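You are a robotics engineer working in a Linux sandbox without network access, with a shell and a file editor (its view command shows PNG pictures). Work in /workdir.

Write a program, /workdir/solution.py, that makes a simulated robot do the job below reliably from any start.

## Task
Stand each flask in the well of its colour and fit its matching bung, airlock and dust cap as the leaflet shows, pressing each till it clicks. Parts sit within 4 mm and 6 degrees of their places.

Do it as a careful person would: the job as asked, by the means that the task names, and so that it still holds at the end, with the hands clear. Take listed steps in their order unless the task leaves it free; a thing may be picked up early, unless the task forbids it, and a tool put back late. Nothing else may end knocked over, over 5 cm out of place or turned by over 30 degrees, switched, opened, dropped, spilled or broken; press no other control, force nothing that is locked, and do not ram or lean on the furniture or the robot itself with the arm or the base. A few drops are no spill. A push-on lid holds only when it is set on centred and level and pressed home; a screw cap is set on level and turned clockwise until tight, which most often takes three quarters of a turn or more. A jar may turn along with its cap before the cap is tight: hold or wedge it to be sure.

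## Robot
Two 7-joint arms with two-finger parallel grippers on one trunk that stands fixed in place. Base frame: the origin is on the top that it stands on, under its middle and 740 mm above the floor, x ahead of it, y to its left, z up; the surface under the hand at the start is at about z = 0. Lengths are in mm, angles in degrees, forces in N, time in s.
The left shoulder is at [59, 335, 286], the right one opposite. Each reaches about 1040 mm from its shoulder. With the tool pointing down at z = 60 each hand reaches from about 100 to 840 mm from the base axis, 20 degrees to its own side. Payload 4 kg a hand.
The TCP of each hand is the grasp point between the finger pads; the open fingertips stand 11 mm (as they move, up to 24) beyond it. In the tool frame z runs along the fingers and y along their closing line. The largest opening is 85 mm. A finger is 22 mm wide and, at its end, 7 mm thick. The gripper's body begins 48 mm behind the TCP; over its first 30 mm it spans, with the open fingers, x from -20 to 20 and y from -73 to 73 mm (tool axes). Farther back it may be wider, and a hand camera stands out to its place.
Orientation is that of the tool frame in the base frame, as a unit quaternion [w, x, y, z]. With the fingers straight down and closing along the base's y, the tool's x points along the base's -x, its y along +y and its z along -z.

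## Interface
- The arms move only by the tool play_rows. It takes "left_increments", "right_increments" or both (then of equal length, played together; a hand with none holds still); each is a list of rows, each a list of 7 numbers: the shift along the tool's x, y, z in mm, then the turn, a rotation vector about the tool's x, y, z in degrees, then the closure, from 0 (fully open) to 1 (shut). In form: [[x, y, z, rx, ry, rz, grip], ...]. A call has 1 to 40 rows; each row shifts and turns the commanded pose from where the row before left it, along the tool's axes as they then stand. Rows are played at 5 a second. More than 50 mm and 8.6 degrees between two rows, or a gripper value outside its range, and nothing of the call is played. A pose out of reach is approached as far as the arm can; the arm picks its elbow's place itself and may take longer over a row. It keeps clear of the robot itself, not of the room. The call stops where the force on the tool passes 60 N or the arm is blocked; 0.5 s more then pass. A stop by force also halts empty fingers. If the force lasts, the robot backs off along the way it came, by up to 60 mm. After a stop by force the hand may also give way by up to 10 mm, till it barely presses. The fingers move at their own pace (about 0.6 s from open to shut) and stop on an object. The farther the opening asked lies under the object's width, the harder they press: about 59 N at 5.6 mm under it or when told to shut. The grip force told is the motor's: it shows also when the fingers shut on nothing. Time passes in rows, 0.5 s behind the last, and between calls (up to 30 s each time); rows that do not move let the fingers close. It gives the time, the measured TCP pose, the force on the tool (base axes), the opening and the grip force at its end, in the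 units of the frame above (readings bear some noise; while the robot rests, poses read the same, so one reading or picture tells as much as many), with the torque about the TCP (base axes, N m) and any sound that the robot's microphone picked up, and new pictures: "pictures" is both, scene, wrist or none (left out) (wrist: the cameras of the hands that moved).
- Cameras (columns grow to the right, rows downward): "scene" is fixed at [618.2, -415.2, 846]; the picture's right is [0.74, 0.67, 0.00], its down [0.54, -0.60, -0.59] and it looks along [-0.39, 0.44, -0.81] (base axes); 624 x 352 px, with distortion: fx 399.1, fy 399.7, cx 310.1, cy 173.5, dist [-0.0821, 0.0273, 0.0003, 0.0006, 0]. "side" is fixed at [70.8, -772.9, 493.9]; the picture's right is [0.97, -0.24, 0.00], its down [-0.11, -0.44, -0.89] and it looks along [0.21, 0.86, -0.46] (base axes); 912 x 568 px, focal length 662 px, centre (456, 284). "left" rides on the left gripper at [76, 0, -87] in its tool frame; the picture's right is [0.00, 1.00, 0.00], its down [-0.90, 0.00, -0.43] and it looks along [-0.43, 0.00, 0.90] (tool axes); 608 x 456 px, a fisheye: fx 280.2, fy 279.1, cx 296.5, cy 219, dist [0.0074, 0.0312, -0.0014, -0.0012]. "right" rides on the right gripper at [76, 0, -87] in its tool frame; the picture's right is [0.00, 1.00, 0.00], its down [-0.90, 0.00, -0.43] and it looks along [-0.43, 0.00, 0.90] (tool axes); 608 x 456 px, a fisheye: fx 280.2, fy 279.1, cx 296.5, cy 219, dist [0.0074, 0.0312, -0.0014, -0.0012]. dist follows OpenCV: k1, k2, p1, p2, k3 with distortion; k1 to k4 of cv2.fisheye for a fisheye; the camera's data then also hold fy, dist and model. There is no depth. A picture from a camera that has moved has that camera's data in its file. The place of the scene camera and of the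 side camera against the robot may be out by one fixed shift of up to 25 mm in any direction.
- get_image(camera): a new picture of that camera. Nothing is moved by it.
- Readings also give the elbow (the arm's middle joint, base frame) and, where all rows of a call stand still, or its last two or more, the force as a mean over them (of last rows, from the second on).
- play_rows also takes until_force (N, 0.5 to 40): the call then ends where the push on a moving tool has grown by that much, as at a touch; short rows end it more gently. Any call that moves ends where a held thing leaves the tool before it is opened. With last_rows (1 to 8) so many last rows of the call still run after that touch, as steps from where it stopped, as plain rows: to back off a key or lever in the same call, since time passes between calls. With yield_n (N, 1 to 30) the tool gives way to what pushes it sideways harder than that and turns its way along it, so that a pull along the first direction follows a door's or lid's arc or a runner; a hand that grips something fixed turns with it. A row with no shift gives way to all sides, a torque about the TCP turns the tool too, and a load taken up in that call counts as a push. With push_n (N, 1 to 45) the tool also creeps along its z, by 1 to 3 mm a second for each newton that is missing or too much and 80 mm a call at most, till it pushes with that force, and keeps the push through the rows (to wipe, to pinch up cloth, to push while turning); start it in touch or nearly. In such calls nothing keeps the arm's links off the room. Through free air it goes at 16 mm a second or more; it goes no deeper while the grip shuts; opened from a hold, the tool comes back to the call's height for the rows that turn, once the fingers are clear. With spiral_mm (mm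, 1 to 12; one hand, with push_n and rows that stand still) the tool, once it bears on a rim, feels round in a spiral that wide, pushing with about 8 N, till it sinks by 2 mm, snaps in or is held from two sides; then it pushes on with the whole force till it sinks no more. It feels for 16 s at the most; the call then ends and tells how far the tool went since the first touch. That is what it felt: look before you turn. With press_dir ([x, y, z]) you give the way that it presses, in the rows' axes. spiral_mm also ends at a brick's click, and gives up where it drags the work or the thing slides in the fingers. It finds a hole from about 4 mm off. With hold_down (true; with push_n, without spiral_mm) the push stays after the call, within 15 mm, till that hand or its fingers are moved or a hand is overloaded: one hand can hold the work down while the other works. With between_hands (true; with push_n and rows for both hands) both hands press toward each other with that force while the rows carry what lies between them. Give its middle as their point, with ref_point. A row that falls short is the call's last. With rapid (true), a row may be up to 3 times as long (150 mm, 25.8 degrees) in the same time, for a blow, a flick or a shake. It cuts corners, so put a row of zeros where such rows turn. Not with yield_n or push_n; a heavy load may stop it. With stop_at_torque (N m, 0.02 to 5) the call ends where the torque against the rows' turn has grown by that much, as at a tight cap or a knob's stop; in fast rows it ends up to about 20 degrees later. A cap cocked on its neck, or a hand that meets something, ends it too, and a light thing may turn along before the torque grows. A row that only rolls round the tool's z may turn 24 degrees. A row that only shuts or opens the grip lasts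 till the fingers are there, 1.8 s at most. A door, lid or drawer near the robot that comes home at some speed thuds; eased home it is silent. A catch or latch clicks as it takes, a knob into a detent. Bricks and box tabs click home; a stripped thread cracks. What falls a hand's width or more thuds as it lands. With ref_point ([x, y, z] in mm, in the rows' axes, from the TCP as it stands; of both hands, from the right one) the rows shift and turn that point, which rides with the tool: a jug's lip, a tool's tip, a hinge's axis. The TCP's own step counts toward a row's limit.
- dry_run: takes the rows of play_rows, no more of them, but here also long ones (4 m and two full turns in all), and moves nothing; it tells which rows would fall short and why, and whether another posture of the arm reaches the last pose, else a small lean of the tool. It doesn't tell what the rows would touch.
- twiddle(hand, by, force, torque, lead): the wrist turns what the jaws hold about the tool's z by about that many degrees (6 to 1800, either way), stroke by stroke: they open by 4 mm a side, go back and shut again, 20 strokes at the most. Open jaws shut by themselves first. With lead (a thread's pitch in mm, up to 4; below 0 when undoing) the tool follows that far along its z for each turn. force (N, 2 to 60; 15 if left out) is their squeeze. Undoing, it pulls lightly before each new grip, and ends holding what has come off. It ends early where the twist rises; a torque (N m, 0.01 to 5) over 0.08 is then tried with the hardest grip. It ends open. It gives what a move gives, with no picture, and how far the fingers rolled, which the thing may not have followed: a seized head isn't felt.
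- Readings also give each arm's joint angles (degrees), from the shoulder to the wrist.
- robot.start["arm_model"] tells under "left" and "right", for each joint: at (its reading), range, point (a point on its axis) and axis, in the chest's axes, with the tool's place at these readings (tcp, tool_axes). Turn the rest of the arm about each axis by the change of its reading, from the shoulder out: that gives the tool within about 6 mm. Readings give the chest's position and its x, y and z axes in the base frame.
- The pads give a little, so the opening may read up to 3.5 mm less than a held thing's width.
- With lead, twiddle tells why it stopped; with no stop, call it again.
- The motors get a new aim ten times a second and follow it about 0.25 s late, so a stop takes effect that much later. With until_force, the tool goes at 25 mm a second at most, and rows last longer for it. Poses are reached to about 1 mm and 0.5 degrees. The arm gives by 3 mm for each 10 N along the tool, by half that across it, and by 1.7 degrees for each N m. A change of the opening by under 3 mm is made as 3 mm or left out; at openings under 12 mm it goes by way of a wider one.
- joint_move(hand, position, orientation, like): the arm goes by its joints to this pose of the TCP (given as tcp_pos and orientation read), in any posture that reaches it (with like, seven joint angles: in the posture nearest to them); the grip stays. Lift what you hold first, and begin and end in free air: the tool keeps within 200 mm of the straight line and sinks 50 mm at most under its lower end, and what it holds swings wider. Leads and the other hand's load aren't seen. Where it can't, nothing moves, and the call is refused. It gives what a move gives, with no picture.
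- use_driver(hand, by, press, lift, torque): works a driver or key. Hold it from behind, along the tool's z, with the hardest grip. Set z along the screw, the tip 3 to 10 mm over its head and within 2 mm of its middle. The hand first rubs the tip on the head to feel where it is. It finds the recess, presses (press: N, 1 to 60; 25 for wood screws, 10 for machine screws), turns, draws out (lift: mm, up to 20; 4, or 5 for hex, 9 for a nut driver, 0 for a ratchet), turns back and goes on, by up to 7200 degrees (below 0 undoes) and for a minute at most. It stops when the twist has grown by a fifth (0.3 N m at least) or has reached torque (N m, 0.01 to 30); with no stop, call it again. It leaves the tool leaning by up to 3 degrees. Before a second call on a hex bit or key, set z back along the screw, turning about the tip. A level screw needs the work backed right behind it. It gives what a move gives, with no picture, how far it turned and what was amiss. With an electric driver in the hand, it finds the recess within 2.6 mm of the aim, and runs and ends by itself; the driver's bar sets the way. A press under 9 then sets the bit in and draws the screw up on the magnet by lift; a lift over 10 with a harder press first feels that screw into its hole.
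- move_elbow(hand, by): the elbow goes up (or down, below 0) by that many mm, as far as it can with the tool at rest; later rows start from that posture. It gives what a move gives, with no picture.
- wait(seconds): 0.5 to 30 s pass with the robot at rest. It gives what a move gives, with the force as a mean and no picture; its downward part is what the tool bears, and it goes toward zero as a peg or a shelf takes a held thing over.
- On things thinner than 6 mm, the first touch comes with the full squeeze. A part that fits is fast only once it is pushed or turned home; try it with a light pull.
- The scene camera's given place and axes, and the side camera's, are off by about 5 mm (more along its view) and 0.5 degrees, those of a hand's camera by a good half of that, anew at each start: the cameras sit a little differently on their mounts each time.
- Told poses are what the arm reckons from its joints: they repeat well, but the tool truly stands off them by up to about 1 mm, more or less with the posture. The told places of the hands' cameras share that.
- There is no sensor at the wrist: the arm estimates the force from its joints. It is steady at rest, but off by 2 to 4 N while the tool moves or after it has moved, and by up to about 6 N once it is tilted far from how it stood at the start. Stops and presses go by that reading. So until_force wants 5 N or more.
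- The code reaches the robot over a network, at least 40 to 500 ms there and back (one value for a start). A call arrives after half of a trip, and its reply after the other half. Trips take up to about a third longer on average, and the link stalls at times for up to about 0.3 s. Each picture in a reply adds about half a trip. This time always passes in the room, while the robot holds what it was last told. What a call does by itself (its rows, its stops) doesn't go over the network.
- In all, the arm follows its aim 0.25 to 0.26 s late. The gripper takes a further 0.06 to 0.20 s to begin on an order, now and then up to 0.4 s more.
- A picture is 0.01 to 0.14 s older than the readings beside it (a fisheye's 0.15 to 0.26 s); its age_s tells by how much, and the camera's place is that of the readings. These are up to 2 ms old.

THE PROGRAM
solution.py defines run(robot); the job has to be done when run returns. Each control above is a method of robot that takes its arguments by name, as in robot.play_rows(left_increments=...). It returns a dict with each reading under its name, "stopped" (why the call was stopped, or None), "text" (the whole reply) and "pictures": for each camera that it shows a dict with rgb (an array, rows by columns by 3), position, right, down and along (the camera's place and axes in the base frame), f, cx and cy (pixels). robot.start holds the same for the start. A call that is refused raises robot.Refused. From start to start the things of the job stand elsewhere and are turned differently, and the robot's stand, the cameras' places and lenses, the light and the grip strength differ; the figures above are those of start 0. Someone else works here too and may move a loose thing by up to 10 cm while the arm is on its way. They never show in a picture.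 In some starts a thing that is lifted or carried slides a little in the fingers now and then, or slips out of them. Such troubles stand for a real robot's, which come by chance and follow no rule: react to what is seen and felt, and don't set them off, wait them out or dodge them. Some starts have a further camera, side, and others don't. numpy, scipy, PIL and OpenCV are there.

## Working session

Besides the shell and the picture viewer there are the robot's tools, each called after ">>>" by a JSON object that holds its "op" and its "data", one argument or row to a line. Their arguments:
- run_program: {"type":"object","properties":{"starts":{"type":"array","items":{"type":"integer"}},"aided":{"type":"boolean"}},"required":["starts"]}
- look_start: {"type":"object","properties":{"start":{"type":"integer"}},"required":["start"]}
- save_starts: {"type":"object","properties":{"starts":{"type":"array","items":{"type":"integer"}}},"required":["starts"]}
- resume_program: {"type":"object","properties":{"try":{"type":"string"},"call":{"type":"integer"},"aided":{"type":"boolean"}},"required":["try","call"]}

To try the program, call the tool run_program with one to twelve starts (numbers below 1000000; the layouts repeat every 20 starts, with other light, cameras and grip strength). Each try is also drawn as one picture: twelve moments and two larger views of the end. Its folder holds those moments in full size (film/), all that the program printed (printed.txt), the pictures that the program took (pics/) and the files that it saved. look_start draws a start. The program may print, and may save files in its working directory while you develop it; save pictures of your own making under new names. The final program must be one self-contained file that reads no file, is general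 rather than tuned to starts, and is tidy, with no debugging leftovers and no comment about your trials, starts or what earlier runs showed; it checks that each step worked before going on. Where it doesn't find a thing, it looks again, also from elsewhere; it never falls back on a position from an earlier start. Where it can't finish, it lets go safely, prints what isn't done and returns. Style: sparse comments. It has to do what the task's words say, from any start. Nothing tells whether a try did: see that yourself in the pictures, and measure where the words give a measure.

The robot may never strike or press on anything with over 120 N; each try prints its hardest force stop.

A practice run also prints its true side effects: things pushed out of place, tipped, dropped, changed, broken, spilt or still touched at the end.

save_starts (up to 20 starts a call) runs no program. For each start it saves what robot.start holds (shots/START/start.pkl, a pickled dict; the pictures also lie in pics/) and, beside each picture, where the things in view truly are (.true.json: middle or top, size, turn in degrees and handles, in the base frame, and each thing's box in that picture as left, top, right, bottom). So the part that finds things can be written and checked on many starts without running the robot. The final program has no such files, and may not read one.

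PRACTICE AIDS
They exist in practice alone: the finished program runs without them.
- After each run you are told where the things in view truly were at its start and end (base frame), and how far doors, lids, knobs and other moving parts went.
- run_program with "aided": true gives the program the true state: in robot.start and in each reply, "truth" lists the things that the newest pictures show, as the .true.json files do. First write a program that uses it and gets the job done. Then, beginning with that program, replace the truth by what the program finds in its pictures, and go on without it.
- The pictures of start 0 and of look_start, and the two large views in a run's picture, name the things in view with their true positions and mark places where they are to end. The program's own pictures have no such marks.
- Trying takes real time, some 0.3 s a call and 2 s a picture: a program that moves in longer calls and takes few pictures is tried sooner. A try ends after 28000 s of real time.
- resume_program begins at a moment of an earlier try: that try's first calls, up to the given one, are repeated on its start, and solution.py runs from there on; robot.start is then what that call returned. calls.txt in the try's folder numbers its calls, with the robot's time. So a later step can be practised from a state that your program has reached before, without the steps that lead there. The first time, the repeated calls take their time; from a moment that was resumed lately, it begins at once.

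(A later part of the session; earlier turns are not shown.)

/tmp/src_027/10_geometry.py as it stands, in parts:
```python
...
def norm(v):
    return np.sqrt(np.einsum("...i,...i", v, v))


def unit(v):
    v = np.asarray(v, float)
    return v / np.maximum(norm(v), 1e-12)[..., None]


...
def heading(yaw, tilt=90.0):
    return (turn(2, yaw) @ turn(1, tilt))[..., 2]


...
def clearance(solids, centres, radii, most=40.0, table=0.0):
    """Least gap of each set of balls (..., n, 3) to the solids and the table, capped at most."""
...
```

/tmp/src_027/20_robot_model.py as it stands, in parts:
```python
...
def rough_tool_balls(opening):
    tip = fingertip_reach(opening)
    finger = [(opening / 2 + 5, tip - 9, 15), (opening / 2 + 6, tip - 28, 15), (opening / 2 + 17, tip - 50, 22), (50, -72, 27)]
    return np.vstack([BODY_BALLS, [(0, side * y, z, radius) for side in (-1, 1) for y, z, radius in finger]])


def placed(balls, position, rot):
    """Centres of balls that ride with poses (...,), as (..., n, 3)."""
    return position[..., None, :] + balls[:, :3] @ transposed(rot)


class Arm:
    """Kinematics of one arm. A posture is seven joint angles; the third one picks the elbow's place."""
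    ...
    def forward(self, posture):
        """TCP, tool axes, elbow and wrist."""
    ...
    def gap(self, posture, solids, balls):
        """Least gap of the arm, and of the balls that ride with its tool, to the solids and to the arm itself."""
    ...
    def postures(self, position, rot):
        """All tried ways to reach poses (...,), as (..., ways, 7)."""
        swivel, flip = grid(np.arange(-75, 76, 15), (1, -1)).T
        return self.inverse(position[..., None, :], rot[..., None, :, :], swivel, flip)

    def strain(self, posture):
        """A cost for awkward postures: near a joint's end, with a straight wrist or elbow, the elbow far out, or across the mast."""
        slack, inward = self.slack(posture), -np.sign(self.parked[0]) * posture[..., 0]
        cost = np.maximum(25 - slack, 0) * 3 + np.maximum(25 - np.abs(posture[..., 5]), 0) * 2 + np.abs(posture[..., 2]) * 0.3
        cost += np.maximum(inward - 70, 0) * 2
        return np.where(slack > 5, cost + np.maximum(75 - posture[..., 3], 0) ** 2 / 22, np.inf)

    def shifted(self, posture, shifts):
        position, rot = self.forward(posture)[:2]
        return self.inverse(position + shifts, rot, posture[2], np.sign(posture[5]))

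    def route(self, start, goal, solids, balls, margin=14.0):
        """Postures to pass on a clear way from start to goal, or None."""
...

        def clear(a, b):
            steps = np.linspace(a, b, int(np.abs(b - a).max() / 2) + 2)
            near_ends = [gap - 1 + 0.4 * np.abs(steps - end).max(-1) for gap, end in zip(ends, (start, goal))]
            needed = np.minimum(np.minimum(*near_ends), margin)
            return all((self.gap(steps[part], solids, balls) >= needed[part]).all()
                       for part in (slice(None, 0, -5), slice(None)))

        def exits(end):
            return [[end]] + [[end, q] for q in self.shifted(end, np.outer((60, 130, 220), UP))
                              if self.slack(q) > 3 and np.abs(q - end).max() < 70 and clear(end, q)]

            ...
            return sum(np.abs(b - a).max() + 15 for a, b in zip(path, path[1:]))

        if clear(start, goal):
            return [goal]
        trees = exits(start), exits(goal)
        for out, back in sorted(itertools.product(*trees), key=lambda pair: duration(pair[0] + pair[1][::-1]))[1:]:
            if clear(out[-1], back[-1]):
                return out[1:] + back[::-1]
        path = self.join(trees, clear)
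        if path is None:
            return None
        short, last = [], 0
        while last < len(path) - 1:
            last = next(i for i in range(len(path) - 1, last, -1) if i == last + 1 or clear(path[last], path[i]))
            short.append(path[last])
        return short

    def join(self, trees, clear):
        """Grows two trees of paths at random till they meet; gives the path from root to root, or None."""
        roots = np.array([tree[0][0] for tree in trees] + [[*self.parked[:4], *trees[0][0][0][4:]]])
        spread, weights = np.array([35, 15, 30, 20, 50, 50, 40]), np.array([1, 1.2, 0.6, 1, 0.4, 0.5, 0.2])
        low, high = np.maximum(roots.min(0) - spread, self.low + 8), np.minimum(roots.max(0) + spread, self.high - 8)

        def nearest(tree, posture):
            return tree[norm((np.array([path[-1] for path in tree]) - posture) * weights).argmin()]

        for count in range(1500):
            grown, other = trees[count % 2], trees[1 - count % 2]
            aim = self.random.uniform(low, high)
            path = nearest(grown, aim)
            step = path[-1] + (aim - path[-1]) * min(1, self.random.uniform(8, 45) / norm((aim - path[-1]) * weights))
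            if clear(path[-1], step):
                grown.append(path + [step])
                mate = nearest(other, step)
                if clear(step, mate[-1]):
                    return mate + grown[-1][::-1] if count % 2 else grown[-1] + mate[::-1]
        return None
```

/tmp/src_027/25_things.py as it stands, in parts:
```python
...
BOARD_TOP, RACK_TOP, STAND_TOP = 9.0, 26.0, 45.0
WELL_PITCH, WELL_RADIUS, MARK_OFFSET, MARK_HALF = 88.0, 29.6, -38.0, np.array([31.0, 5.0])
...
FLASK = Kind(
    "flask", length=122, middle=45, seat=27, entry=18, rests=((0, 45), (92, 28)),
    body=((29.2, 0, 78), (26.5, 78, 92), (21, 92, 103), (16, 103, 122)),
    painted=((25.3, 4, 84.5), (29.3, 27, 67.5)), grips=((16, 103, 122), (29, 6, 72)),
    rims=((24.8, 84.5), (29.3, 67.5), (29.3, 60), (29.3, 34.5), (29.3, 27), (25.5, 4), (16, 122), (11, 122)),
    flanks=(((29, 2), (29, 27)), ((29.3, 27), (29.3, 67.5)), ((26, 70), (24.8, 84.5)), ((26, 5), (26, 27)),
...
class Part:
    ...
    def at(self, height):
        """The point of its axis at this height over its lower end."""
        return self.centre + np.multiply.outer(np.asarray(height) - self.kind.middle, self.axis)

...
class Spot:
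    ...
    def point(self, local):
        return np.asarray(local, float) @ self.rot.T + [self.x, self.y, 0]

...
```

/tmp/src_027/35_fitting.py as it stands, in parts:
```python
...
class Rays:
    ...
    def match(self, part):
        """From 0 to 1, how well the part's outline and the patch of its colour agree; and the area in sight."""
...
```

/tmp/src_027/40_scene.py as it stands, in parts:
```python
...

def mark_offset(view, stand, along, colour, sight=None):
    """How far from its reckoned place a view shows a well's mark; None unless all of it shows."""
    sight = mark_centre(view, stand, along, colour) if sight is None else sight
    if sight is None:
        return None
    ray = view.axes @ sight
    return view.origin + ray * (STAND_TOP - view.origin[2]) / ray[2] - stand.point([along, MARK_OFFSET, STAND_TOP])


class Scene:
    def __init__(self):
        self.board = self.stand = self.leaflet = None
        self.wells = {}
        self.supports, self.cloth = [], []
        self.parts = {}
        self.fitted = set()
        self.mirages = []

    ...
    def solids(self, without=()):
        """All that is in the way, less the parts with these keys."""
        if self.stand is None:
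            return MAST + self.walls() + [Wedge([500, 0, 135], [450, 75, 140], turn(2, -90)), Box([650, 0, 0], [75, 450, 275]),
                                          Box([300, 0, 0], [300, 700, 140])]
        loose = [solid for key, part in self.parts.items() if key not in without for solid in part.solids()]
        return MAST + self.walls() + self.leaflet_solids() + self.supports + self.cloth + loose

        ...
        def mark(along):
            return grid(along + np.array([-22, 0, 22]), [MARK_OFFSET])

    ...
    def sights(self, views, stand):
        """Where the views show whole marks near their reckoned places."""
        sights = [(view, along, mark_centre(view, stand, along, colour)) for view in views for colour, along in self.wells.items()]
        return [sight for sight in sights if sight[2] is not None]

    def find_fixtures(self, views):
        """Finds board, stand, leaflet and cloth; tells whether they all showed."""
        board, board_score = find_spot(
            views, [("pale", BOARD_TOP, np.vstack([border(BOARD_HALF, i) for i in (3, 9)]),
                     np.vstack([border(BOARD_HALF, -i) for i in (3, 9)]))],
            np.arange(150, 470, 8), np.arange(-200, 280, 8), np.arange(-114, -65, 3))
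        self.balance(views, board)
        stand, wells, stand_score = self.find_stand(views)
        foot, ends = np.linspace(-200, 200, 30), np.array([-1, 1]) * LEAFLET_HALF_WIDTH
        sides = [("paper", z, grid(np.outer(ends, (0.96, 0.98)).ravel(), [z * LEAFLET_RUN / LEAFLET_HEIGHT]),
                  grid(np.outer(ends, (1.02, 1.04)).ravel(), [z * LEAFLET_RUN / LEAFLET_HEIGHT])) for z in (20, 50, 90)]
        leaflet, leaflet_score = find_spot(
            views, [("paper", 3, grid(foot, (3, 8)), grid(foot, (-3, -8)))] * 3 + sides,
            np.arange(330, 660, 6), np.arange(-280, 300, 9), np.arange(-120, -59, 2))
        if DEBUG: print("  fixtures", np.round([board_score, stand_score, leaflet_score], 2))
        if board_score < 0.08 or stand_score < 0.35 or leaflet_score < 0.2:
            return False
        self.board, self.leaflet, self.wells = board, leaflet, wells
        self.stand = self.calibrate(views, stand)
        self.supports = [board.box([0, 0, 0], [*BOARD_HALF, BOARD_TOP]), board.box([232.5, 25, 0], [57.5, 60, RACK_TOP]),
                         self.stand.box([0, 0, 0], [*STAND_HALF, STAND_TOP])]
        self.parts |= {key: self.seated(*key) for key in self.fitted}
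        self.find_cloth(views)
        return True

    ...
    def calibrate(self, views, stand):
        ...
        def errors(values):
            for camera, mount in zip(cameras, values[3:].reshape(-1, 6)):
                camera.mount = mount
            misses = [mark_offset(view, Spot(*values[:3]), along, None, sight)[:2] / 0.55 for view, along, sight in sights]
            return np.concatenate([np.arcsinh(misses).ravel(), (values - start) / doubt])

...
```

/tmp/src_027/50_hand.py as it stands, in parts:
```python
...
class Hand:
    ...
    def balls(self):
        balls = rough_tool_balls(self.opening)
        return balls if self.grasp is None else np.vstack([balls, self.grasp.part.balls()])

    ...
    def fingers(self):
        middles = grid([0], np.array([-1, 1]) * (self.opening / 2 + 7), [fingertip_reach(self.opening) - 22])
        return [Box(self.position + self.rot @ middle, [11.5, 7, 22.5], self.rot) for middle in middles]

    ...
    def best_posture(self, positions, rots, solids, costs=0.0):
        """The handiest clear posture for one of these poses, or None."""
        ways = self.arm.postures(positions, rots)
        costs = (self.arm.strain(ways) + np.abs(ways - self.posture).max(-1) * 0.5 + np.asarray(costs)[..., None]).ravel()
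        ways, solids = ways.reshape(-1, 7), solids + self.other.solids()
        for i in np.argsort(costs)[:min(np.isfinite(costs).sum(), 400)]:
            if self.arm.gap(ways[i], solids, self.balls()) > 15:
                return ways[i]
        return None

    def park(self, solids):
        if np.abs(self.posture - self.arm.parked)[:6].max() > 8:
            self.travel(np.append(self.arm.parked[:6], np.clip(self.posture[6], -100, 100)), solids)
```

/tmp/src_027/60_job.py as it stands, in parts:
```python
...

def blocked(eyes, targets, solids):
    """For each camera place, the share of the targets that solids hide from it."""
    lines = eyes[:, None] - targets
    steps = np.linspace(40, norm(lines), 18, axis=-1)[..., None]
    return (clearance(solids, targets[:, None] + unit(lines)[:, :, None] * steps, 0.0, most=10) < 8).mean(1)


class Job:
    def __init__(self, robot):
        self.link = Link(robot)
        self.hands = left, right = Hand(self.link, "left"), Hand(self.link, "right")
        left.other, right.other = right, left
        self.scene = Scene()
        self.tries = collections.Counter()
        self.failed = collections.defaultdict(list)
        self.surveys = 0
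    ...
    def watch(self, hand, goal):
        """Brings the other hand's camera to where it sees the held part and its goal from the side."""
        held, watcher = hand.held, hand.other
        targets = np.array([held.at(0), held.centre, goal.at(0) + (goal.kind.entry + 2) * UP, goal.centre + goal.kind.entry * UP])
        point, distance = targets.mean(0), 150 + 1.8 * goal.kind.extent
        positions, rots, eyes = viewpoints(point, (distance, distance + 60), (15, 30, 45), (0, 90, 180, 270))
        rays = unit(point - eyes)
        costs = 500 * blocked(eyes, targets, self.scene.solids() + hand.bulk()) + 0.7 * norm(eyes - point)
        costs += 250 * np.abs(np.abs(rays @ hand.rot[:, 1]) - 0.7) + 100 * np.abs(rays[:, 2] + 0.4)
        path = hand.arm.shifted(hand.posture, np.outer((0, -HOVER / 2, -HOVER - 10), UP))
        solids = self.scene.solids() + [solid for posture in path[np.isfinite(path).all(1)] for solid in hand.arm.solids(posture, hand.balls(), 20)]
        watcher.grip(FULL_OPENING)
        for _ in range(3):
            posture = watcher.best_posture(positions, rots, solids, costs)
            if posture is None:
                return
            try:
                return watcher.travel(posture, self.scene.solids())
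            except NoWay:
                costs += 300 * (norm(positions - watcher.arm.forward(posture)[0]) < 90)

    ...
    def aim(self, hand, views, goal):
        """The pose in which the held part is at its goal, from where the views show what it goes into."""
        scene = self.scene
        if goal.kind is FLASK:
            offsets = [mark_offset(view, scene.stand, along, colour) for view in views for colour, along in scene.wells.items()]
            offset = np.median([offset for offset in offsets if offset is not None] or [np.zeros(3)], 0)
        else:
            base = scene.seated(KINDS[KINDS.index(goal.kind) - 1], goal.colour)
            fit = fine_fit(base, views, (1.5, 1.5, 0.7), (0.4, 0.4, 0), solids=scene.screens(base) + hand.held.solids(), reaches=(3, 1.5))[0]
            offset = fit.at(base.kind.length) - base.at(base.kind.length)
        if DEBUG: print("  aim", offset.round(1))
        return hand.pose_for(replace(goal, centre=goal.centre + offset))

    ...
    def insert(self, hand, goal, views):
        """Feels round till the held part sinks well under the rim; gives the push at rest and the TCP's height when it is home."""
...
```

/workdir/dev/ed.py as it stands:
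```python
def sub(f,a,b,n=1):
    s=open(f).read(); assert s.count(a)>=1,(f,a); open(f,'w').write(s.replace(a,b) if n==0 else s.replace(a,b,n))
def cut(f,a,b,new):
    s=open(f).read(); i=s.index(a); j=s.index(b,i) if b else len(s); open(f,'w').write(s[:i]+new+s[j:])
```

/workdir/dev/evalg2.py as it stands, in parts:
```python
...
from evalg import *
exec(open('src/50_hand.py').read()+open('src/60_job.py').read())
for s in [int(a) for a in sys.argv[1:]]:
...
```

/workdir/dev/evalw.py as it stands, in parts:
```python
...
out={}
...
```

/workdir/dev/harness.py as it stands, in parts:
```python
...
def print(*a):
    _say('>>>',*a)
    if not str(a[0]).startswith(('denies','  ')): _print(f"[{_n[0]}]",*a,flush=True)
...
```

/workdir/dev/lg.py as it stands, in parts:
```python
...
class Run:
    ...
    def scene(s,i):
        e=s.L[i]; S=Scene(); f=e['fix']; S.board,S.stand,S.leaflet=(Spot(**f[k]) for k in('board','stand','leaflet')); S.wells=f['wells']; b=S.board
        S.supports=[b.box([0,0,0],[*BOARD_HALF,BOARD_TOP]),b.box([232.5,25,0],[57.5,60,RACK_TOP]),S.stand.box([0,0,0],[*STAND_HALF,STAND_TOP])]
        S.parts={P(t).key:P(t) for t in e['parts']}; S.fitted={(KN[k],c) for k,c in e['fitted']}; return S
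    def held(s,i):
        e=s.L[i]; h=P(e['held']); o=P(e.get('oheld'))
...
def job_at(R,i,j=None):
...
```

```bash
cd /workdir && python3 - <<'E'
import sys; sys.path.insert(0,'dev')
from ed import *
cut('src/50_hand.py','        ways = self.arm.postures(positions, rots)\n','    def park','''        solids, balls = solids + self.other.solids(), self.balls()
        costs = np.where(clearance(solids + self.arm.column, placed(balls, positions, rots), balls[:, 3]) > 15, costs, np.inf)
        ways = self.arm.postures(positions, rots)
        costs = (self.arm.strain(ways) + np.abs(ways - self.posture).max(-1) * 0.5 + costs[..., None]).ravel()
        ways = ways.reshape(-1, 7)[np.argsort(costs)[:np.isfinite(costs).sum()]]
        for first in range(0, len(ways), 50):
            clear = self.arm.gap(ways[first:first + 50], solids, balls) > 15
            if clear.any():
                return ways[first + clear.argmax()]
        return None

''')
cut('src/60_job.py','def blocked(','class Job','''def blocked(eyes, targets, solids, start=40.0, margin=8.0):
    """For each camera place, the share of the targets that solids hide from it; a line of sight starts this far from its target."""
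    lines = eyes[:, None] - targets
    steps = np.geomspace(start, norm(lines), 24, axis=-1)[..., None]
    return (clearance(solids, targets[:, None] + unit(lines)[:, :, None] * steps, 0.0, most=10) < margin).mean(1)


''')
sub('src/60_job.py','''        costs += 250 * np.abs(np.abs(rays''','''        lower_rim = held.at(0) + goal.kind.body[0][0] * heading(np.arange(0, 360, 30))
        costs += 150 * blocked(eyes + held.centre - targets[-1], lower_rim, hand.fingers(), 3, 0)
        costs += 250 * np.abs(np.abs(rays''')
cut('src/60_job.py','        if goal.kind is FLASK:\n            offsets','        else:\n            base','''        if goal.kind is FLASK:
            offset = scene.stand_offset(views)
''')
cut('src/40_scene.py','def mark_offset(','class Scene','''def mark_offset(view, stand, along, sight):
    """How far from its reckoned place a view shows a well's mark."""
    ray = view.axes @ sight
    return view.origin + ray * (STAND_TOP - view.origin[2]) / ray[2] - stand.point([along, MARK_OFFSET, STAND_TOP])


''')
sub('src/40_scene.py','along, None, sight)[:2]','along, sight)[:2]')
sub('src/40_scene.py','''    def find_fixtures(self''','''    def stand_offset(self, views):
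        """How far from its reckoned place the views show the stand; a sight tells nothing along its own line."""
        weights, pull = np.diag([0.8, 0.8, 0.3]), np.zeros(3)
        for view, along, sight in self.sights(views, self.stand):
            ray = unit(view.axes @ sight)
            across = np.eye(3) - np.outer(ray, ray)
            weights, pull = weights + across, pull + across @ mark_offset(view, self.stand, along, sight)
        return np.linalg.solve(weights, pull)

    def find_fixtures(self''')
E
grep -n "mark_offset" src/*.py; cd dev && export OMP_NUM_THREADS=1 && time python3 evalw.py; cat > t.py <<'E'
from lg import *
for s in (80,83,85,86,88,89,91,93,94,97):
    R=Run(f'027_start{s}'); seen={}; out=[]
    for i,e in enumerate(R.L):
        h=R.held(i)
        if h is None or h.kind is not FLASK: continue
        seen[h.colour]=seen.get(h.colour,0)+1
        if seen[h.colour]!=3: continue
        S=R.scene(i); T=[a for x in R.L for a in x['truth'] or [] if a['name'].endswith('stand')][0]
        out.append(S.stand_offset([R.view(i),R.view(i+1)]).round(1))
    print(s,'true',np.round(np.array(T['centre'][:2])-[S.stand.x,S.stand.y],1),*out)
E
python3 t.py
```

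```text
src/40_scene.py:57:def mark_offset(view, stand, along, sight):
src/40_scene.py:128:            weights, pull = weights + across, pull + across @ mark_offset(view, self.stand, along, sight)
src/40_scene.py:176:            misses = [mark_offset(view, Spot(*values[:3]), along, sight)[:2] / 0.55 for view, along, sight in sights]
flask 30 none 0
    tilt sd [0.09 0.1  0.12 0.12 0.13]
    low wires [ 33.07  83.81 110.03 111.72 113.73]
    time [0.12 0.12 0.13 0.35 0.86]
    ray y [0.49 0.62 0.7  0.8  0.91]
    ray z [0.23 0.24 0.25 0.5  0.7 ]
bung 30 none 0
    tilt sd [ 0.55  0.62  0.8   0.92 10.  ]
    low wires [ 0.   19.55 26.97 29.54 30.87]
    time [0.12 0.12 0.15 0.22 4.56]
    ray y [0.22 0.28 0.77 0.83 0.91]
    ray z [0.3  0.31 0.32 0.54 0.57]
airlock 30 none 0
    tilt sd [0.33 0.34 0.35 0.46 0.66]
    low wires [11.2  21.21 21.6  28.54 29.04]
    time [0.12 0.12 0.13 0.19 0.46]
    ray y [0.62 0.66 0.72 0.83 0.84]
    ray z [0.25 0.26 0.5  0.52 0.71]
dust cap 30 none 0
    tilt sd [ 0.42  0.48  0.55  0.74 10.  ]
    low wires [ 0.   33.   38.72 44.07 46.6 ]
    time [0.12 0.12 0.13 0.23 0.43]
    ray y [0.28 0.5  0.61 0.72 0.77]
    ray z [0.33 0.33 0.35 0.58 0.75]
80 true [ 0.4 -0.7] [-0.2 -0.2 -0.8] [-0.2 -0.1  1.3] [0.3 0.2 0.9]
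83 true [-0.  -0.8] [ 0.4 -0.4  0.3] [ 0.3 -0.   0.5] [ 0.4 -0.5  0. ]
85 true [0.6 0.4] [ 0.6 -0.   0.3] [ 0.2 -0.3  0.7] [0. 0. 0.]
86 true [-0.8  0.4] [-0.3  0.5  1.1] [-0.5  1.   0.4] [0.4 0.2 0.6]
88 true [-0.2  0.5] [-0.4 -0.3 -0.2] [-0.1 -0.5 -0.1] [0. 0. 0.]
89 true [-0.8  0.6] [-0.2  0.   0.5] [ 0.1 -0.  -0.1] [0. 0. 0.]
91 true [-0.5 -0. ] [-0.5 -0.2 -0.2] [0. 0. 0.] [0.1 0.2 1. ]
93 true [-0.4  0. ] [ 0.1 -0.5 -0.7] [0. 0. 0.] [0. 0. 0.]
94 true [-0.2  0. ] [0.1 0.1 0.2] [-0.4  0.1 -0.1] [-0.5  0.1 -0.1]
97 true [-0.4 -0.4] [-0.3 -0.2 -0.2] [ 0.2 -0.1  0.4] [0. 0. 0.]
real	0m27.342s
user	0m26.172s
sys	0m1.048s
```

```bash
cd /workdir/dev && export OMP_NUM_THREADS=1 && cat >> evalw.py <<'E'
    print(v[(v[:,0]>1.2)|(v[:,2]>1)|(v[:,3]<0.4)].round(2))
E
python3 evalw.py bung "dust cap"; cat > t.py <<'E'
from lg import *
R=Run('027_start86'); print(R.L[142]['r'])
E
```

```text
bung 30 none 0
    tilt sd [ 0.55  0.62  0.8   0.92 10.  ]
    low wires [ 0.   19.55 26.97 29.54 30.87]
    time [0.12 0.12 0.13 0.16 4.42]
    ray y [0.22 0.28 0.77 0.83 0.91]
    ray z [0.3  0.31 0.32 0.54 0.57]
[[ 0.55 29.53  0.16  0.24  0.32 83.   88.  ]
 [ 0.62 19.56  0.14  0.28  0.54 85.   61.  ]
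 [ 0.55 30.87  0.13  0.24  0.3  88.   50.  ]
 [ 0.61 21.38  0.13  0.22  0.54 91.   57.  ]
 [ 0.79 27.31  4.42  0.82  0.34 91.   77.  ]
 [ 0.62 19.55  0.16  0.28  0.55 93.   42.  ]
 [ 0.62 19.53  0.13  0.29  0.57 93.   60.  ]
 [10.    0.    0.15  0.91  0.32 94.   64.  ]]
dust cap 30 none 0
    tilt sd [ 0.42  0.48  0.55  0.74 10.  ]
    low wires [ 0.   33.   38.72 44.07 46.6 ]
    time [0.12 0.12 0.13 0.16 0.23]
    ray y [0.28 0.5  0.61 0.72 0.77]
    ray z [0.33 0.33 0.35 0.58 0.75]
[[1.000e+01 0.000e+00 1.300e-01 6.100e-01 3.300e-01 9.400e+01 1.150e+02]
 [4.200e-01 4.526e+01 1.200e-01 2.800e-01 5.700e-01 9.700e+01 1.230e+02]]
```

```bash
cd /workdir/dev && export OMP_NUM_THREADS=1 && sed -e 's/for s in (80,83,85,86,88,89,91,93,94,97)/for s in (94,)/' -e 's/^        low=wt/        print(i,len(wt),v.sharpness(h.centre),v.origin.round(),h.centre.round(),[ (type(b).__name__,b.distance(np.linspace(h.centre,v.origin,30)[3:]).min().round()) for b in v.robot+v.fingers])\n        low=wt/' evalw.py > t.py && python3 t.py bung "dust cap" | head -7
```

```text
55 77 1.0 [480. 122. 303.] [297. -34. 227.] [('Cylinder', np.float64(356.0)), ('Balls', np.float64(337.0)), ('Balls', np.float64(322.0)), ('Balls', np.float64(28.0)), ('Cylinder', np.float64(383.0)), ('Balls', np.float64(363.0)), ('Box', np.float64(41.0)), ('Box', np.float64(44.0)), ('Box', np.float64(5.0)), ('Box', np.float64(33.0))]
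64 0 1.0 [415.  86. 308.] [ 297. -122.  227.] [('Cylinder', np.float64(291.0)), ('Balls', np.float64(272.0)), ('Balls', np.float64(308.0)), ('Balls', np.float64(25.0)), ('Cylinder', np.float64(389.0)), ('Balls', np.float64(361.0)), ('Box', np.float64(-6.0)), ('Box', np.float64(90.0)), ('Box', np.float64(38.0)), ('Box', np.float64(-4.0))]
73 70 1.0 [478. -99. 307.] [298.  54. 227.] [('Cylinder', np.float64(341.0)), ('Balls', np.float64(322.0)), ('Balls', np.float64(321.0)), ('Balls', np.float64(27.0)), ('Cylinder', np.float64(399.0)), ('Balls', np.float64(378.0)), ('Box', np.float64(34.0)), ('Box', np.float64(2.0)), ('Box', np.float64(80.0)), ('Box', np.float64(5.0))]
115 0 1.0 [ 479. -100.  364.] [298.  54. 282.] [('Cylinder', np.float64(345.0)), ('Balls', np.float64(319.0)), ('Balls', np.float64(307.0)), ('Balls', np.float64(25.0)), ('Cylinder', np.float64(403.0)), ('Balls', np.float64(377.0)), ('Box', np.float64(8.0)), ('Box', np.float64(35.0)), ('Box', np.float64(-6.0)), ('Box', np.float64(79.0))]
124 77 1.0 [ 375. -264.  392.] [ 296. -123.  280.] [('Cylinder', np.float64(483.0)), ('Balls', np.float64(458.0)), ('Balls', np.float64(318.0)), ('Balls', np.float64(25.0)), ('Cylinder', np.float64(268.0)), ('Balls', np.float64(238.0)), ('Box', np.float64(33.0)), ('Box', np.float64(0.0)), ('Box', np.float64(32.0)), ('Box', np.float64(55.0))]
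133 84 1.0 [ 336. -266.  366.] [297. -33. 281.] [('Cylinder', np.float64(412.0)), ('Balls', np.float64(386.0)), ('Balls', np.float64(330.0)), ('Balls', np.float64(33.0)), ('Cylinder', np.float64(265.0)), ('Balls', np.float64(224.0)), ('Box', np.float64(34.0)), ('Box', np.float64(9.0)), ('Box', np.float64(71.0)), ('Box', np.float64(72.0))]
bung 3 none 0
```

```bash
cd /workdir && grep -h -B2 "route None" runs/027_*/dbg.txt | grep -v "seed\|>>>    " | cut -c1-190; grep -c "route" runs/027_*/dbg.txt; grep -h "refused" runs/027_*/dbg.txt | cut -c1-200 | head -30;  grep -h "posture off" runs/027_*/dbg.txt | wc -l
```

```text
[116 310s] stock 12 cpu 67
[116 310s]    route None 6.6s [-130.    4.   74.  132.    9.   74.   21.] [-10.  18. -30. 133.  -2.  59. -20.]
--
[133 352s] inspect green flask #43 [ 95.  255.5  27.3] t92 err [0.  0.5 0.3] t92
[133 352s]   pick left w32 slant -30 tilt 62 open 42 cost 32.4
[134 362s]    route None 7.0s [ -1.  13.  -1. 138. -11.  59. -11.] [-159.   80.   75.  130.  -27.   76. -104.]
--
[180 480s] stock 12 cpu 118
[180 480s]    route None 6.6s [-154.   11.   75.  129.    5.   74.   28.] [-32.  29. -30. 114.  37.  69.  20.]
--
[286 593s]     press True peak 19 at [0.9 0.6 0.1] w 29.5 47.2
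[290 596s] >>> denies red airlock 0.89
[292 603s]    route None 6.3s [101.  63.  14.  96.  74. 101.  25.] [63. 46.  0. 80. 36. 57. 75.]
--
[39 140s] inspect green flask #13 [ 44.7 136.5  27.2] t92 err [-0.3  0.5  0.2] t92
[39 140s]   pick right w58 slant -60 tilt 35 open 74 cost 15.8
[40 144s]    route None 5.4s [ 69.  46.  -2.  74. -22.  81. -42.] [  85.   59.  -45.   76.   53.   96. -138.]
runs/027_start80/dbg.txt:0
runs/027_start83/dbg.txt:9
runs/027_start85/dbg.txt:1
runs/027_start86/dbg.txt:2
runs/027_start88/dbg.txt:1
runs/027_start89/dbg.txt:0
runs/027_start91/dbg.txt:2
runs/027_start93/dbg.txt:0
runs/027_start94/dbg.txt:4
runs/027_start97/dbg.txt:1
[207 561s]    refused joint_move was refused: it found no way there; nothing moved [ 37.  20. -15. 110. -70. -19.  25.] [ 525. -102.  316.]
[338 775s]    refused joint_move was refused: it found no way there; nothing moved [ -10.  -11.    6.   85.   33.  -44. -102.] [ 462.  338. 1020.]
[101 245s]    refused joint_move was refused: it found no way there; nothing moved [64. 42. -8. 88. 88. 14. 81.] [370. 355. 197.]
[291 602s]    refused joint_move was refused: it found no way there; nothing moved [ -16.   62.    0.  133.  109. -101. -166.] [340. 110. 260.]
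[292 607s]    refused joint_move was refused: it found no way there; nothing moved [ -16.   62.    0.  133.  109. -101. -166.] [340. 110. 260.]
[293 610s]    refused joint_move was refused: it found no way there; nothing moved [ -16.   62.    0.  133.  109. -101. -166.] [340. 110. 260.]
[39 132s]    refused joint_move was refused: it found no way there; nothing moved [ 33.  15. -16.  91. -67. -12.  -1.] [ 591. -139.  546.]
[40 136s]    refused joint_move was refused: it found no way there; nothing moved [ 33.  15. -16.  91. -67. -12.  -1.] [ 591. -139.  546.]
[275 618s]    refused joint_move was refused: it found no way there; nothing moved [ 21.  35.   0.  80. -53.  96. 124.] [363.  49. 339.]
[361 796s]    refused joint_move was refused: it found no way there; nothing moved [ 34.  28.   0.  81. -47.  74. 102.] [363. 135. 330.]
[456 830s]    refused joint_move was refused: it found no way there; nothing moved [-10.  69. -30. 103. -61.  86. -23.] [350.   6. 251.]
[44 142s]    refused joint_move was refused: it found no way there; nothing moved [  72.   48.    0.   80.   32.   87. -144.] [338.  14. 156.]
[139 293s]    refused joint_move was refused: it found no way there; nothing moved [ 20.  35.   0. 101. -62.  75. 135.] [358. -63. 248.]
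6
```

```bash
cd /workdir/dev && export OMP_NUM_THREADS=1 && cat > evalr.py <<'E'
from lg import *
import re,time
cases=[]
for f in sorted(glob.glob('runs/02[7-9]_*/dbg.txt')):
    R=None
    for l in open(f):
        m=re.match(r'\[(\d+) .*route (\w+) (.*?)s \[(.*?)\] \[(.*?)\]',l)
        if not m: continue
        R=R or Run(f.split('/')[1]); n=int(m[1]); i=max([0]+[i for i,e in enumerate(R.L) if e['n']<=n])
        if R.L[i]['fix'] is None: continue
        a,b=np.array(m[4].split(),float),np.array(m[5].split(),float); J=job_at(R,i)
        for h in J.hands: h.grasp=None
        def room(h): return J.scene.solids()+h.other.arm.column+h.other.arm.solids(h.other.arm.parked,rough_tool_balls(85))
        ok=[h for h in J.hands if h.arm.gap(np.array([a,b]),room(h),h.balls()).min()>0]
        if not ok: print('skip',l.strip()); continue
        h=min(ok,key=lambda h:np.abs(h.arm.forward(np.array([a,b]))[0][:,1]).max())
        out=[]
        for k in range(2):
            t=time.time(); p=h.arm.route(a,b,room(h),h.balls()); out.append((p and len(p),round(time.time()-t,1)))
        print(f.split('/')[1],n,h.name,m[2],out,h.arm.gap(np.array([a,b]),room(h),h.balls()).round(),*h.arm.forward(np.array([a,b]))[0].round())
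E
time python3 evalr.py
```

```text
027_start83 112 right 3 [(1, 0.0), (1, 0.0)] [30. 20.] [ 197. -325.  223.] [ -24. -250.  221.]
027_start83 116 right None [(1, 0.0), (1, 0.0)] [21. 30.] [ -24. -247.  221.] [ 171. -258.  153.]
027_start83 117 right 3 [(1, 0.0), (1, 0.0)] [ 8. 30.] [ -22. -247.  283.] [ 204. -339.  220.]
027_start83 134 right None [(2, 0.4), (2, 0.2)] [22.  1.] [ 156. -278.  156.] [  29. -240.  106.]
skip [151 403s]    route 7 3.3s [ 45.  19. -16. 129.   5.  63.  -5.] [-165.   81.   75.  128.  -27.   80.  -88.]
027_start83 162 right 5 [(3, 0.4), (3, 0.2)] [ 5. 30.] [  24. -237.  108.] [349. -14. 236.]
027_start83 174 right 5 [(1, 0.0), (1, 0.0)] [20. 30.] [ 169. -363.  222.] [  -6. -212.  222.]
027_start83 180 right None [(2, 0.0), (2, 0.0)] [30. 30.] [  -6. -212.  222.] [ 322. -498.  155.]
027_start83 181 right 3 [(1, 0.0), (1, 0.0)] [13. 30.] [  -4. -214.  282.] [ 302. -493.  255.]
skip [292 603s]    route None 6.3s [101.  63.  14.  96.  74. 101.  25.] [63. 46.  0. 80. 36. 57. 75.]
027_start86 507 right 3 [(3, 1.2), (3, 2.8)] [30. 29.] [108.  41. 221.] [  15. -127.  222.]
027_start86 511 right 3 [(2, 1.2), (3, 3.7)] [26. 30.] [  15. -128.  219.] [ 269. -405.  636.]
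027_start88 319 right 4 [(3, 0.1), (3, 0.0)] [30. 30.] [ 341. -114.  261.] [ 269. -405.  636.]
027_start91 307 right 4 [(3, 2.6), (3, 0.9)] [30. 24.] [ 269. -405.  636.] [249. 197. 190.]
027_start91 335 right 3 [(4, 3.7), (3, 0.4)] [19. 30.] [239. 197. 180.] [ 269. -405.  636.]
027_start94 40 left None [(None, 5.3), (None, 5.2)] [30. 12.] [ 108. -157.  155.] [  52. -138.  111.]
027_start94 66 right 4 [(3, 0.1), (2, 0.2)] [30. 30.] [ 265. -361.  110.] [296. -52. 157.]
027_start94 90 right 3 [(2, 0.0), (2, 0.0)] [ 2. 30.] [289. -52. 152.] [ 269. -405.  636.]
027_start94 342 right 5 [(2, 0.0), (2, 0.1)] [30. 30.] [296. -43. 285.] [ 269. -405.  636.]
027_start97 356 left 5 [(3, 0.1), (3, 0.1)] [30.  7.] [426. 138. 121.] [ 193. -215.  119.]
real	0m30.234s
user	0m29.858s
sys	0m0.348s
```

```bash
cd /workdir && for p in "85 262 320" "94 30 70"; do set -- $p; echo "== $1"; grep -v "seed\|>>>     " runs/027_start$1/dbg.txt | awk -F'[][ ]' -v a=$2 -v b=$3 '$2>=a && $2<=b' | cut -c1-170; done; sed -n '288,297p' runs/027_start85/calls.txt; grep "posture off" runs/027_*/dbg.txt | cut -c1-160; grep -l "\-101. -166" runs/027_*/dbg.txt
```

```text
== 85
[271 572s] >>>   grasp scores [0.65, 0.6]
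[271 572s]   held #71 w29.5 f28.4 [338.7 -77.9 251.2] t0 err [0.7 0.1 0.2] t1 change [ 0.6  0.4 -0.3] 0.3 deg flask at [1.7 0.4]
[271 572s] >>> denies red bung 0.87
[271 572s] >>>   aim [1.2 0.5 0.3]
[275 577s] >>>   grasp scores [0.62, 0.57]
[275 577s]   held #73 w29.5 f28.4 [340.  -78.4 203.8] t0 err [ 0.   0.6 -0.2] t2 change [-0.3  0.3 -0.3] 0.1 deg flask at [1.7 0.4]
[275 577s] >>>   aim [0.9 0.5 0.5]
[280 586s]     lower True to [0.1 0.1 1.5] F [0.8 0.6 7.9]
[286 593s]     press True peak 19 at [0.9 0.6 0.1] w 29.5 47.2
[290 596s] >>> denies red airlock 0.89
[292 603s]    route None 6.3s [101.  63.  14.  96.  74. 101.  25.] [63. 46.  0. 80. 36. 57. 75.]
[292 603s] >>> no clear way for the left arm; looking again
[304 636s] stock 12 cpu 68
[309 651s] inspect green airlock #82 [ 242.2 -303.6   24. ] t90 err [-0.8 -0.6 -0. ] t89
[309 651s]   pick right w30 slant -45 tilt 45 open 46 cost 11.0
[312 664s] >>> denies green airlock 0.85
[312 664s]   refined [ 242.2 -303.1   24. ] t90 err [-0.8 -0.1 -0. ] t89 [ 0.   0.5 -0. ]
== 94
[32 102s] >>>   fixtures [0.28 0.93 0.78]
[32 102s] stock 12 cpu 19
[39 140s] inspect green flask #13 [ 44.7 136.5  27.2] t92 err [-0.3  0.5  0.2] t92
[39 140s]   pick right w58 slant -60 tilt 35 open 74 cost 15.8
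[40 144s]    route None 5.4s [ 69.  46.  -2.  74. -22.  81. -42.] [  85.   59.  -45.   76.   53.   96. -138.]
[40 144s] >>> no clear way for the right arm; looking again
[51 179s]     posture off [ 64.  -3.   2.  95.  -1.  84. 126.] [ 54.  -3.  -8.  94.  -1.  84. 127.]
[53 182s] stock 12 cpu 32
[57 193s] inspect yellow flask #19 [263.3 368.6  27.7] t92 err [-0.7  0.6  0.7] t92
[57 193s]   pick left w58 slant 75 tilt 23 open 74 cost 14.6
[60 201s] >>> denies yellow flask 0.73
[60 201s]   refined [263.6 368.9  27.5] t92 err [-0.4  0.9  0.5] t92 [ 0.1  0.3 -0.2]
[66 213s]    route 4 0.2s [-23.  22.   3. 131. -16.  48. -59.] [  73.   59.  -30.  109. -116. -105.    2.]
288 596.1 s play_rows
289 596.3 s get_image
290 596.6 s get_image
291 601.2 s joint_move
292 602.7 s play_rows
293 610.2 s play_rows
294 612.8 s joint_move
295 615.9 s joint_move
296 619.0 s joint_move
297 622.1 s joint_move
runs/027_start89/dbg.txt:[472 1023s]     posture off [ 66.  -3.   0. 122.   5.  53. 151.] [ 54.  -3. -11. 121.   5.  53. 152.]
runs/027_start91/dbg.txt:[458 834s]     posture off [-10.  69. -30. 103. -61.  86. -23.] [  6.  63.  -6. 104. -72. 104. -14.]
runs/027_start91/dbg.txt:[458 834s]     posture off [-10.  69. -30. 103. -61.  86. -23.] [  6.  63.  -6. 104. -72. 104. -14.]
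runs/027_start91/dbg.txt:[458 834s]     posture off [-10.  69. -30. 103. -61.  86. -23.] [  6.  63.  -6. 104. -72. 104. -14.]
runs/027_start91/dbg.txt:[615 1086s]     posture off [ 24.  -2.  -9. 114. -11.  74.  73.] [ 11.  -2. -21. 113. -12.  74.  74.]
runs/027_start94/dbg.txt:[51 179s]     posture off [ 64.  -3.   2.  95.  -1.  84. 126.] [ 54.  -3.  -8.  94.  -1.  84. 127.]
runs/027_start88/dbg.txt
```

```bash
cd /workdir/dev && export OMP_NUM_THREADS=1 && cat > t.py <<'E'
from lg import *
R=Run('027_start85')
for h in ('left','right'):
    A=R.arms[h]; print(h,A.parked,A.sign,*A.forward(np.array([[101,63,14,96,74,101,25],[63,46,0,80,36,57,75.]]))[0].round())
for i in range(73,79): e=R.L[i]; print(i,e['n'],e['r']['left_joint angles'],e['r']['right_joint angles'],e['r']['left_tcp_pos'],e['r']['right_tcp_pos'])
E
python3 t.py
```

```text
left [-20. -25.   0.  70.   0. 100.   0.] [-1.  1.  1.  1.  1.  1.  1.] [328. -83. 275.] [ 454. -109.  125.]
right [-20. -25.   0.  70.   0. 100.   0.] [ 1.  1. -1.  1. -1.  1. -1.] [328.  83. 275.] [454. 109. 124.]
73 274 [100.7, 68.7, 13.3, 93.7, 71.9, 99.7, 21.6] [-19.4, 24.8, 0.5, 117.9, -52.2, 81.9, -131.2] [327.8, -82.3, 225.9] [372.3, -184.0, 268.6]
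74 275 [100.7, 68.7, 13.3, 93.7, 71.9, 99.7, 21.6] [-19.4, 24.8, 0.5, 117.9, -52.2, 81.9, -131.2] [327.8, -82.3, 225.9] [372.3, -184.0, 268.6]
75 289 [101.0, 62.6, 13.8, 96.2, 73.7, 100.6, 24.8] [-19.4, 24.8, 0.5, 117.9, -52.2, 81.9, -131.2] [328.1, -81.6, 273.5] [372.3, -184.0, 268.6]
76 290 [101.0, 62.6, 13.8, 96.2, 73.7, 100.6, 24.8] [-19.4, 24.8, 0.5, 117.9, -52.2, 81.9, -131.2] [328.1, -81.6, 273.5] [372.3, -184.0, 268.6]
77 298 [-19.4, -24.9, 0.1, 69.9, 0.5, 100.1, 26.1] [-7.2, 19.5, -0.1, 108.6, -36.8, 56.6, -70.7] [269.0, 405.0, 636.0] [470.6, -223.9, 220.5]
78 300 [-19.4, -24.9, 0.1, 69.9, 0.5, 100.1, 26.1] [22.1, 40.4, -1.5, 59.0, -3.1, 89.9, -23.1] [269.1, 405.0, 635.9] [541.8, -101.9, 251.2]
```

```bash
cd /workdir/dev && export OMP_NUM_THREADS=1 && cat > evalr.py <<'E'
from lg import *
import re,time
C=[(83,112,'left',[-23,6,-2,127,-10,76,-14],[-130,5,75,132,8,74,22]),(83,116,'left',[-130,4,74,132,9,74,21],[-10,18,-30,133,-2,59,-20]),
(83,134,'left',[-1,13,-1,138,-11,59,-11],[-159,80,75,130,-27,76,-104]),(83,180,'left',[-154,11,75,129,5,74,28],[-32,29,-30,114,37,69,20]),
(85,292,'left',[101.0,62.6,13.8,96.2,73.7,100.6,24.8],[63,46,0,80,36,57,75]),(94,40,'right',[69,46,-2,74,-22,81,-42],[85,59,-45,76,53,96,-138]),
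(86,511,'right',[76,14,-75,130,36,74,28],[-20,-25,0,70,0,100,28]),(91,335,'right',[87,61,-28,86,86,103,-147],[-20,-25,0,70,0,100,-100])]
for s,n,name,a,b in C:
    R=Run(f'027_start{s}'); i=max([i for i,e in enumerate(R.L) if e['n']<=n]); a,b=np.array(a,float),np.array(b,float); J=job_at(R,i)
    h=J.hands[name=='right']; h.grasp=None
    room=J.scene.solids()+h.other.arm.column+h.other.arm.solids(h.other.arm.parked,rough_tool_balls(85)); out=[]
    for k in range(3):
        t=time.time(); p=h.arm.route(a,b,room,h.balls()); out.append((p and len(p),round(time.time()-t,1)))
    print(s,n,out,h.arm.gap(np.array([a,b]),room,h.balls()).round(),*h.arm.forward(np.array([a,b]))[0].round(),h.arm.gap(np.linspace(a,b,12),room,h.balls()).round())
E
time python3 evalr.py
```

```text
83 112 [(4, 1.9), (4, 2.4), (3, 2.1)] [30. 18.] [197. 326. 223.] [-24. 250. 221.] [ 30.  30. -12. -48. -63. -56. -29.  16.  30.  30.  25.  18.]
83 116 [(None, 4.2), (2, 0.6), (3, 3.1)] [17. 30.] [-24. 247. 221.] [171. 258. 154.] [ 17.  27.  30.  30. -28. -60. -61. -31.  25.  30.  30.  30.]
83 134 [(5, 3.2), (None, 4.5), (5, 2.5)] [18. -5.] [156. 278. 156.] [ 29. 240. 106.] [  18.    1.  -12.  -43.  -87.  -98. -133. -150. -140. -102.  -37.   -5.]
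83 180 [(4, 1.1), (4, 3.4), (3, 3.5)] [30. 30.] [ -6. 212. 222.] [322. 499. 156.] [  30.   30.   30.   30.   -6.  -85. -134. -147. -122.  -84.  -42.   30.]
85 292 [(None, 4.3), (3, 0.2), (None, 6.3)] [-1. 22.] [328. -82. 274.] [ 454. -109.  125.] [ -1.  13.   0. -17. -25. -32. -26. -27. -22.  -8.   7.  22.]
94 40 [(None, 6.0), (None, 7.6), (None, 6.2)] [30. 12.] [107. 157. 155.] [ 52. 138. 111.] [ 30.  30.  30.  29.  10. -18. -37. -43. -33. -11.  10.  12.]
86 511 [(2, 1.2), (3, 3.3), (4, 0.8)] [26. 30.] [  15. -128.  219.] [ 269. -405.  636.] [ 26. -14. -44. -51. -53.  11.  30.  30.  30.  30.  30.  30.]
91 335 [(4, 2.2), (3, 0.4), (3, 1.5)] [19. 30.] [239. 197. 180.] [ 269. -405.  636.] [19. -3. 30. 30. 30. 30. 30. 30. 30. 30. 30. 30.]
real	1m13.464s
user	1m13.006s
sys	0m0.344s
```

```bash
cd /workdir && python3 - <<'E'
import sys; sys.path.insert(0,'dev')
from ed import *
cut('src/20_robot_model.py','        def clear(a, b):','        def exits(end)','''        def advance(a, b):
            """The farthest clear posture on the line from a to b."""
            steps = np.linspace(a, b, int(np.abs(b - a).max() / 2) + 2)
            near_ends = [gap - 1 + 0.4 * np.abs(steps - end).max(-1) for gap, end in zip(ends, (start, goal))]
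            needed, count = np.minimum(np.minimum(*near_ends), margin), len(steps)
            for stride in (5, 1):
                tight = self.gap(steps[:count:stride], solids, balls) < needed[:count:stride]
                count = max(stride * tight.argmax(), 1) if tight.any() else count
            return b if count == len(steps) else steps[int(0.8 * (count - 1))]

        def clear(a, b):
            return advance(a, b) is b

''')
sub('src/20_robot_model.py','path = self.join(trees, clear)','path = self.join(trees, advance)')
sub('src/20_robot_model.py','def join(self, trees, clear)','def join(self, trees, advance)')
cut('src/20_robot_model.py','        def nearest(tree, posture)',None,'''        def grow(tree, aim):
            path = tree[norm((np.array([path[-1] for path in tree]) - aim) * weights).argmin()]
            step = advance(path[-1], aim)
            if step is not aim and np.abs(step - path[-1]).max() < 3:
                return None
            tree.append(path + [step])
            return step

        for count in range(1200):
            grown, other = trees[count % 2], trees[1 - count % 2]
            nearby = grown[self.random.integers(len(grown))][-1] + self.random.normal(size=7) * spread * 0.6
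            step = grow(grown, self.random.uniform(low, high) if count % 4 < 2 else np.clip(nearby, self.low + 8, self.high - 8))
            if step is not None and grow(other, step) is step:
                return trees[0][-1] + trees[1][-1][-2::-1]
        return None


''')
E
cd dev; export OMP_NUM_THREADS=1; time python3 evalr.py | cut -c1-70
```

```text
83 112 [(3, 1.7), (6, 0.5), (3, 1.0)] [30. 18.] [197. 326. 223.] [-24.
83 116 [(None, 9.3), (4, 5.1), (2, 0.4)] [17. 30.] [-24. 247. 221.] [1
83 134 [(4, 2.4), (5, 6.1), (5, 5.5)] [18. -5.] [156. 278. 156.] [ 29.
83 180 [(None, 9.9), (5, 5.2), (5, 4.7)] [30. 30.] [ -6. 212. 222.] [3
85 292 [(3, 0.5), (3, 0.5), (5, 1.2)] [-1. 22.] [328. -82. 274.] [ 454
94 40 [(3, 2.0), (3, 2.1), (3, 2.6)] [30. 12.] [107. 157. 155.] [ 52. 
86 511 [(4, 1.6), (3, 0.2), (3, 0.6)] [26. 30.] [  15. -128.  219.] [ 
91 335 [(2, 0.5), (3, 1.8), (3, 0.3)] [19. 30.] [239. 197. 180.] [ 269
real	1m6.791s
user	1m6.446s
sys	0m0.273s
```

```bash
cd /workdir/dev && export OMP_NUM_THREADS=1 && cat > evalr2.py <<'E'
exec(open('evalr.py').read().split('for s,n,name')[0])
def make(local,limit,hub):
    def join(self,trees,advance):
        roots = np.array([tree[0][0] for tree in trees] + [[*self.parked[:4], *trees[0][0][0][4:]]])
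        spread, weights = np.array([35, 15, 30, 20, 50, 50, 40]), np.array([1, 1.2, 0.6, 1, 0.4, 0.5, 0.2])
        low, high = np.maximum(roots.min(0) - spread, self.low + 8), np.minimum(roots.max(0) + spread, self.high - 8)
        def grow(tree, aim, most=np.inf):
            d=norm((np.array([path[-1] for path in tree]) - aim) * weights); path = tree[d.argmin()]
            if d.min()>most: aim=path[-1]+(aim-path[-1])*most/d.min()
            step = advance(path[-1], aim)
            if step is not aim and np.abs(step - path[-1]).max() < hub: return None
            tree.append(path + [step]); return step
        for count in range(1500):
            grown, other = trees[count % 2], trees[1 - count % 2]
            nearby = grown[self.random.integers(len(grown))][-1] + self.random.normal(size=7) * spread * 0.6
            step = grow(grown, self.random.uniform(low, high) if self.random.uniform()>local else np.clip(nearby, self.low + 8, self.high - 8),self.random.uniform(8,limit))
            if step is not None and grow(other, step) is step:
                return trees[0][-1] + trees[1][-1][-2::-1]
    return join
K=[]
for s,n,name,a,b in C:
    R=Run(f'027_start{s}'); i=max([i for i,e in enumerate(R.L) if e['n']<=n]); a,b=np.array(a,float),np.array(b,float); J=job_at(R,i)
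    h=J.hands[name=='right']; h.grasp=None
    K.append((h,a,b,J.scene.solids()+h.other.arm.column+h.other.arm.solids(h.other.arm.parked,rough_tool_balls(85))))
for v in eval(sys.argv[1]):
    Arm.join=make(*v); out=[]
    for h,a,b,room in K:
        t=time.time(); P=[h.arm.route(a,b,room,h.balls()) for k in range(6)]; out.append((sum(p is None for p in P),round((time.time()-t)/6,1)))
    print(v,out,flush=True)
E
(timeout 570 python3 evalr2.py "[(0,45,3),(0,45,25),(0.25,90,25)]" > /tmp/r1.txt 2>&1 & timeout 570 python3 evalr2.py "[(0.25,45,25),(0,150,25),(0,90,50)]" > /tmp/r2.txt 2>&1; wait); cat /tmp/r1.txt /tmp/r2.txt
```

```text
(0, 45, 3) [(0, 3.9), (0, 3.1), (4, 8.6), (1, 6.4), (0, 6.0), (2, 10.2), (0, 2.9), (0, 2.4)]
(0, 45, 25) [(0, 5.3), (0, 3.6), (3, 9.6), (2, 6.2), (3, 6.1), (5, 9.4), (0, 2.0), (0, 1.4)]
(0.25, 45, 25) [(0, 4.4), (0, 3.4), (2, 7.4), (1, 8.2), (0, 2.0), (2, 5.2), (0, 1.5), (0, 1.3)]
(0, 150, 25) [(1, 4.0), (0, 3.9), (0, 4.5), (1, 5.0), (1, 4.0), (3, 9.5), (0, 1.8), (0, 3.5)]
```

```bash
cd /workdir/dev && export OMP_NUM_THREADS=1 && python3 - <<'E'
from ed import *
sub('evalr2.py',"""            nearby = grown[self.random.integers(len(grown))][-1] + self.random.normal(size=7) * spread * 0.6
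""","""            node=grown[self.random.integers(len(grown))][-1]
            nearby = self.shifted(node,self.random.normal(size=3)*120) if MODE==0 else np.where(self.random.uniform(size=7)<0.35,self.random.uniform(low,high),node)
            if not np.abs(nearby-node).max()<(100 if MODE==0 else 999): nearby=node + self.random.normal(size=7) * spread * 0.6
""")
sub('evalr2.py',"K=[]","K=[]; MODE=int(sys.argv[2])")
E
(timeout 570 python3 evalr2.py "[(0.5,150,3),(0.5,150,25),(0.75,60,10)]" 0 > /tmp/r1.txt 2>&1 & timeout 570 python3 evalr2.py "[(0.5,150,3),(0.5,150,25),(0.75,60,10)]" 1 > /tmp/r2.txt 2>&1; wait); cat /tmp/r1.txt /tmp/r2.txt
```

```text
(0.5, 150, 3) [(0, 2.8), (0, 3.0), (3, 9.0), (0, 4.3), (0, 1.8), (0, 1.8), (0, 1.1), (0, 0.9)]
(0.5, 150, 25) [(0, 3.7), (0, 4.2), (1, 8.1), (0, 2.9), (0, 1.4), (0, 8.4), (0, 1.0), (0, 1.2)]
(0.5, 150, 3) [(0, 2.5), (0, 4.0), (3, 6.9), (1, 6.3), (0, 1.4), (2, 7.3), (0, 0.9), (0, 1.6)]
(0.5, 150, 25) [(1, 4.7), (0, 3.0), (2, 5.1), (0, 4.7), (0, 1.9), (2, 8.3), (0, 0.9), (0, 4.7)]
```

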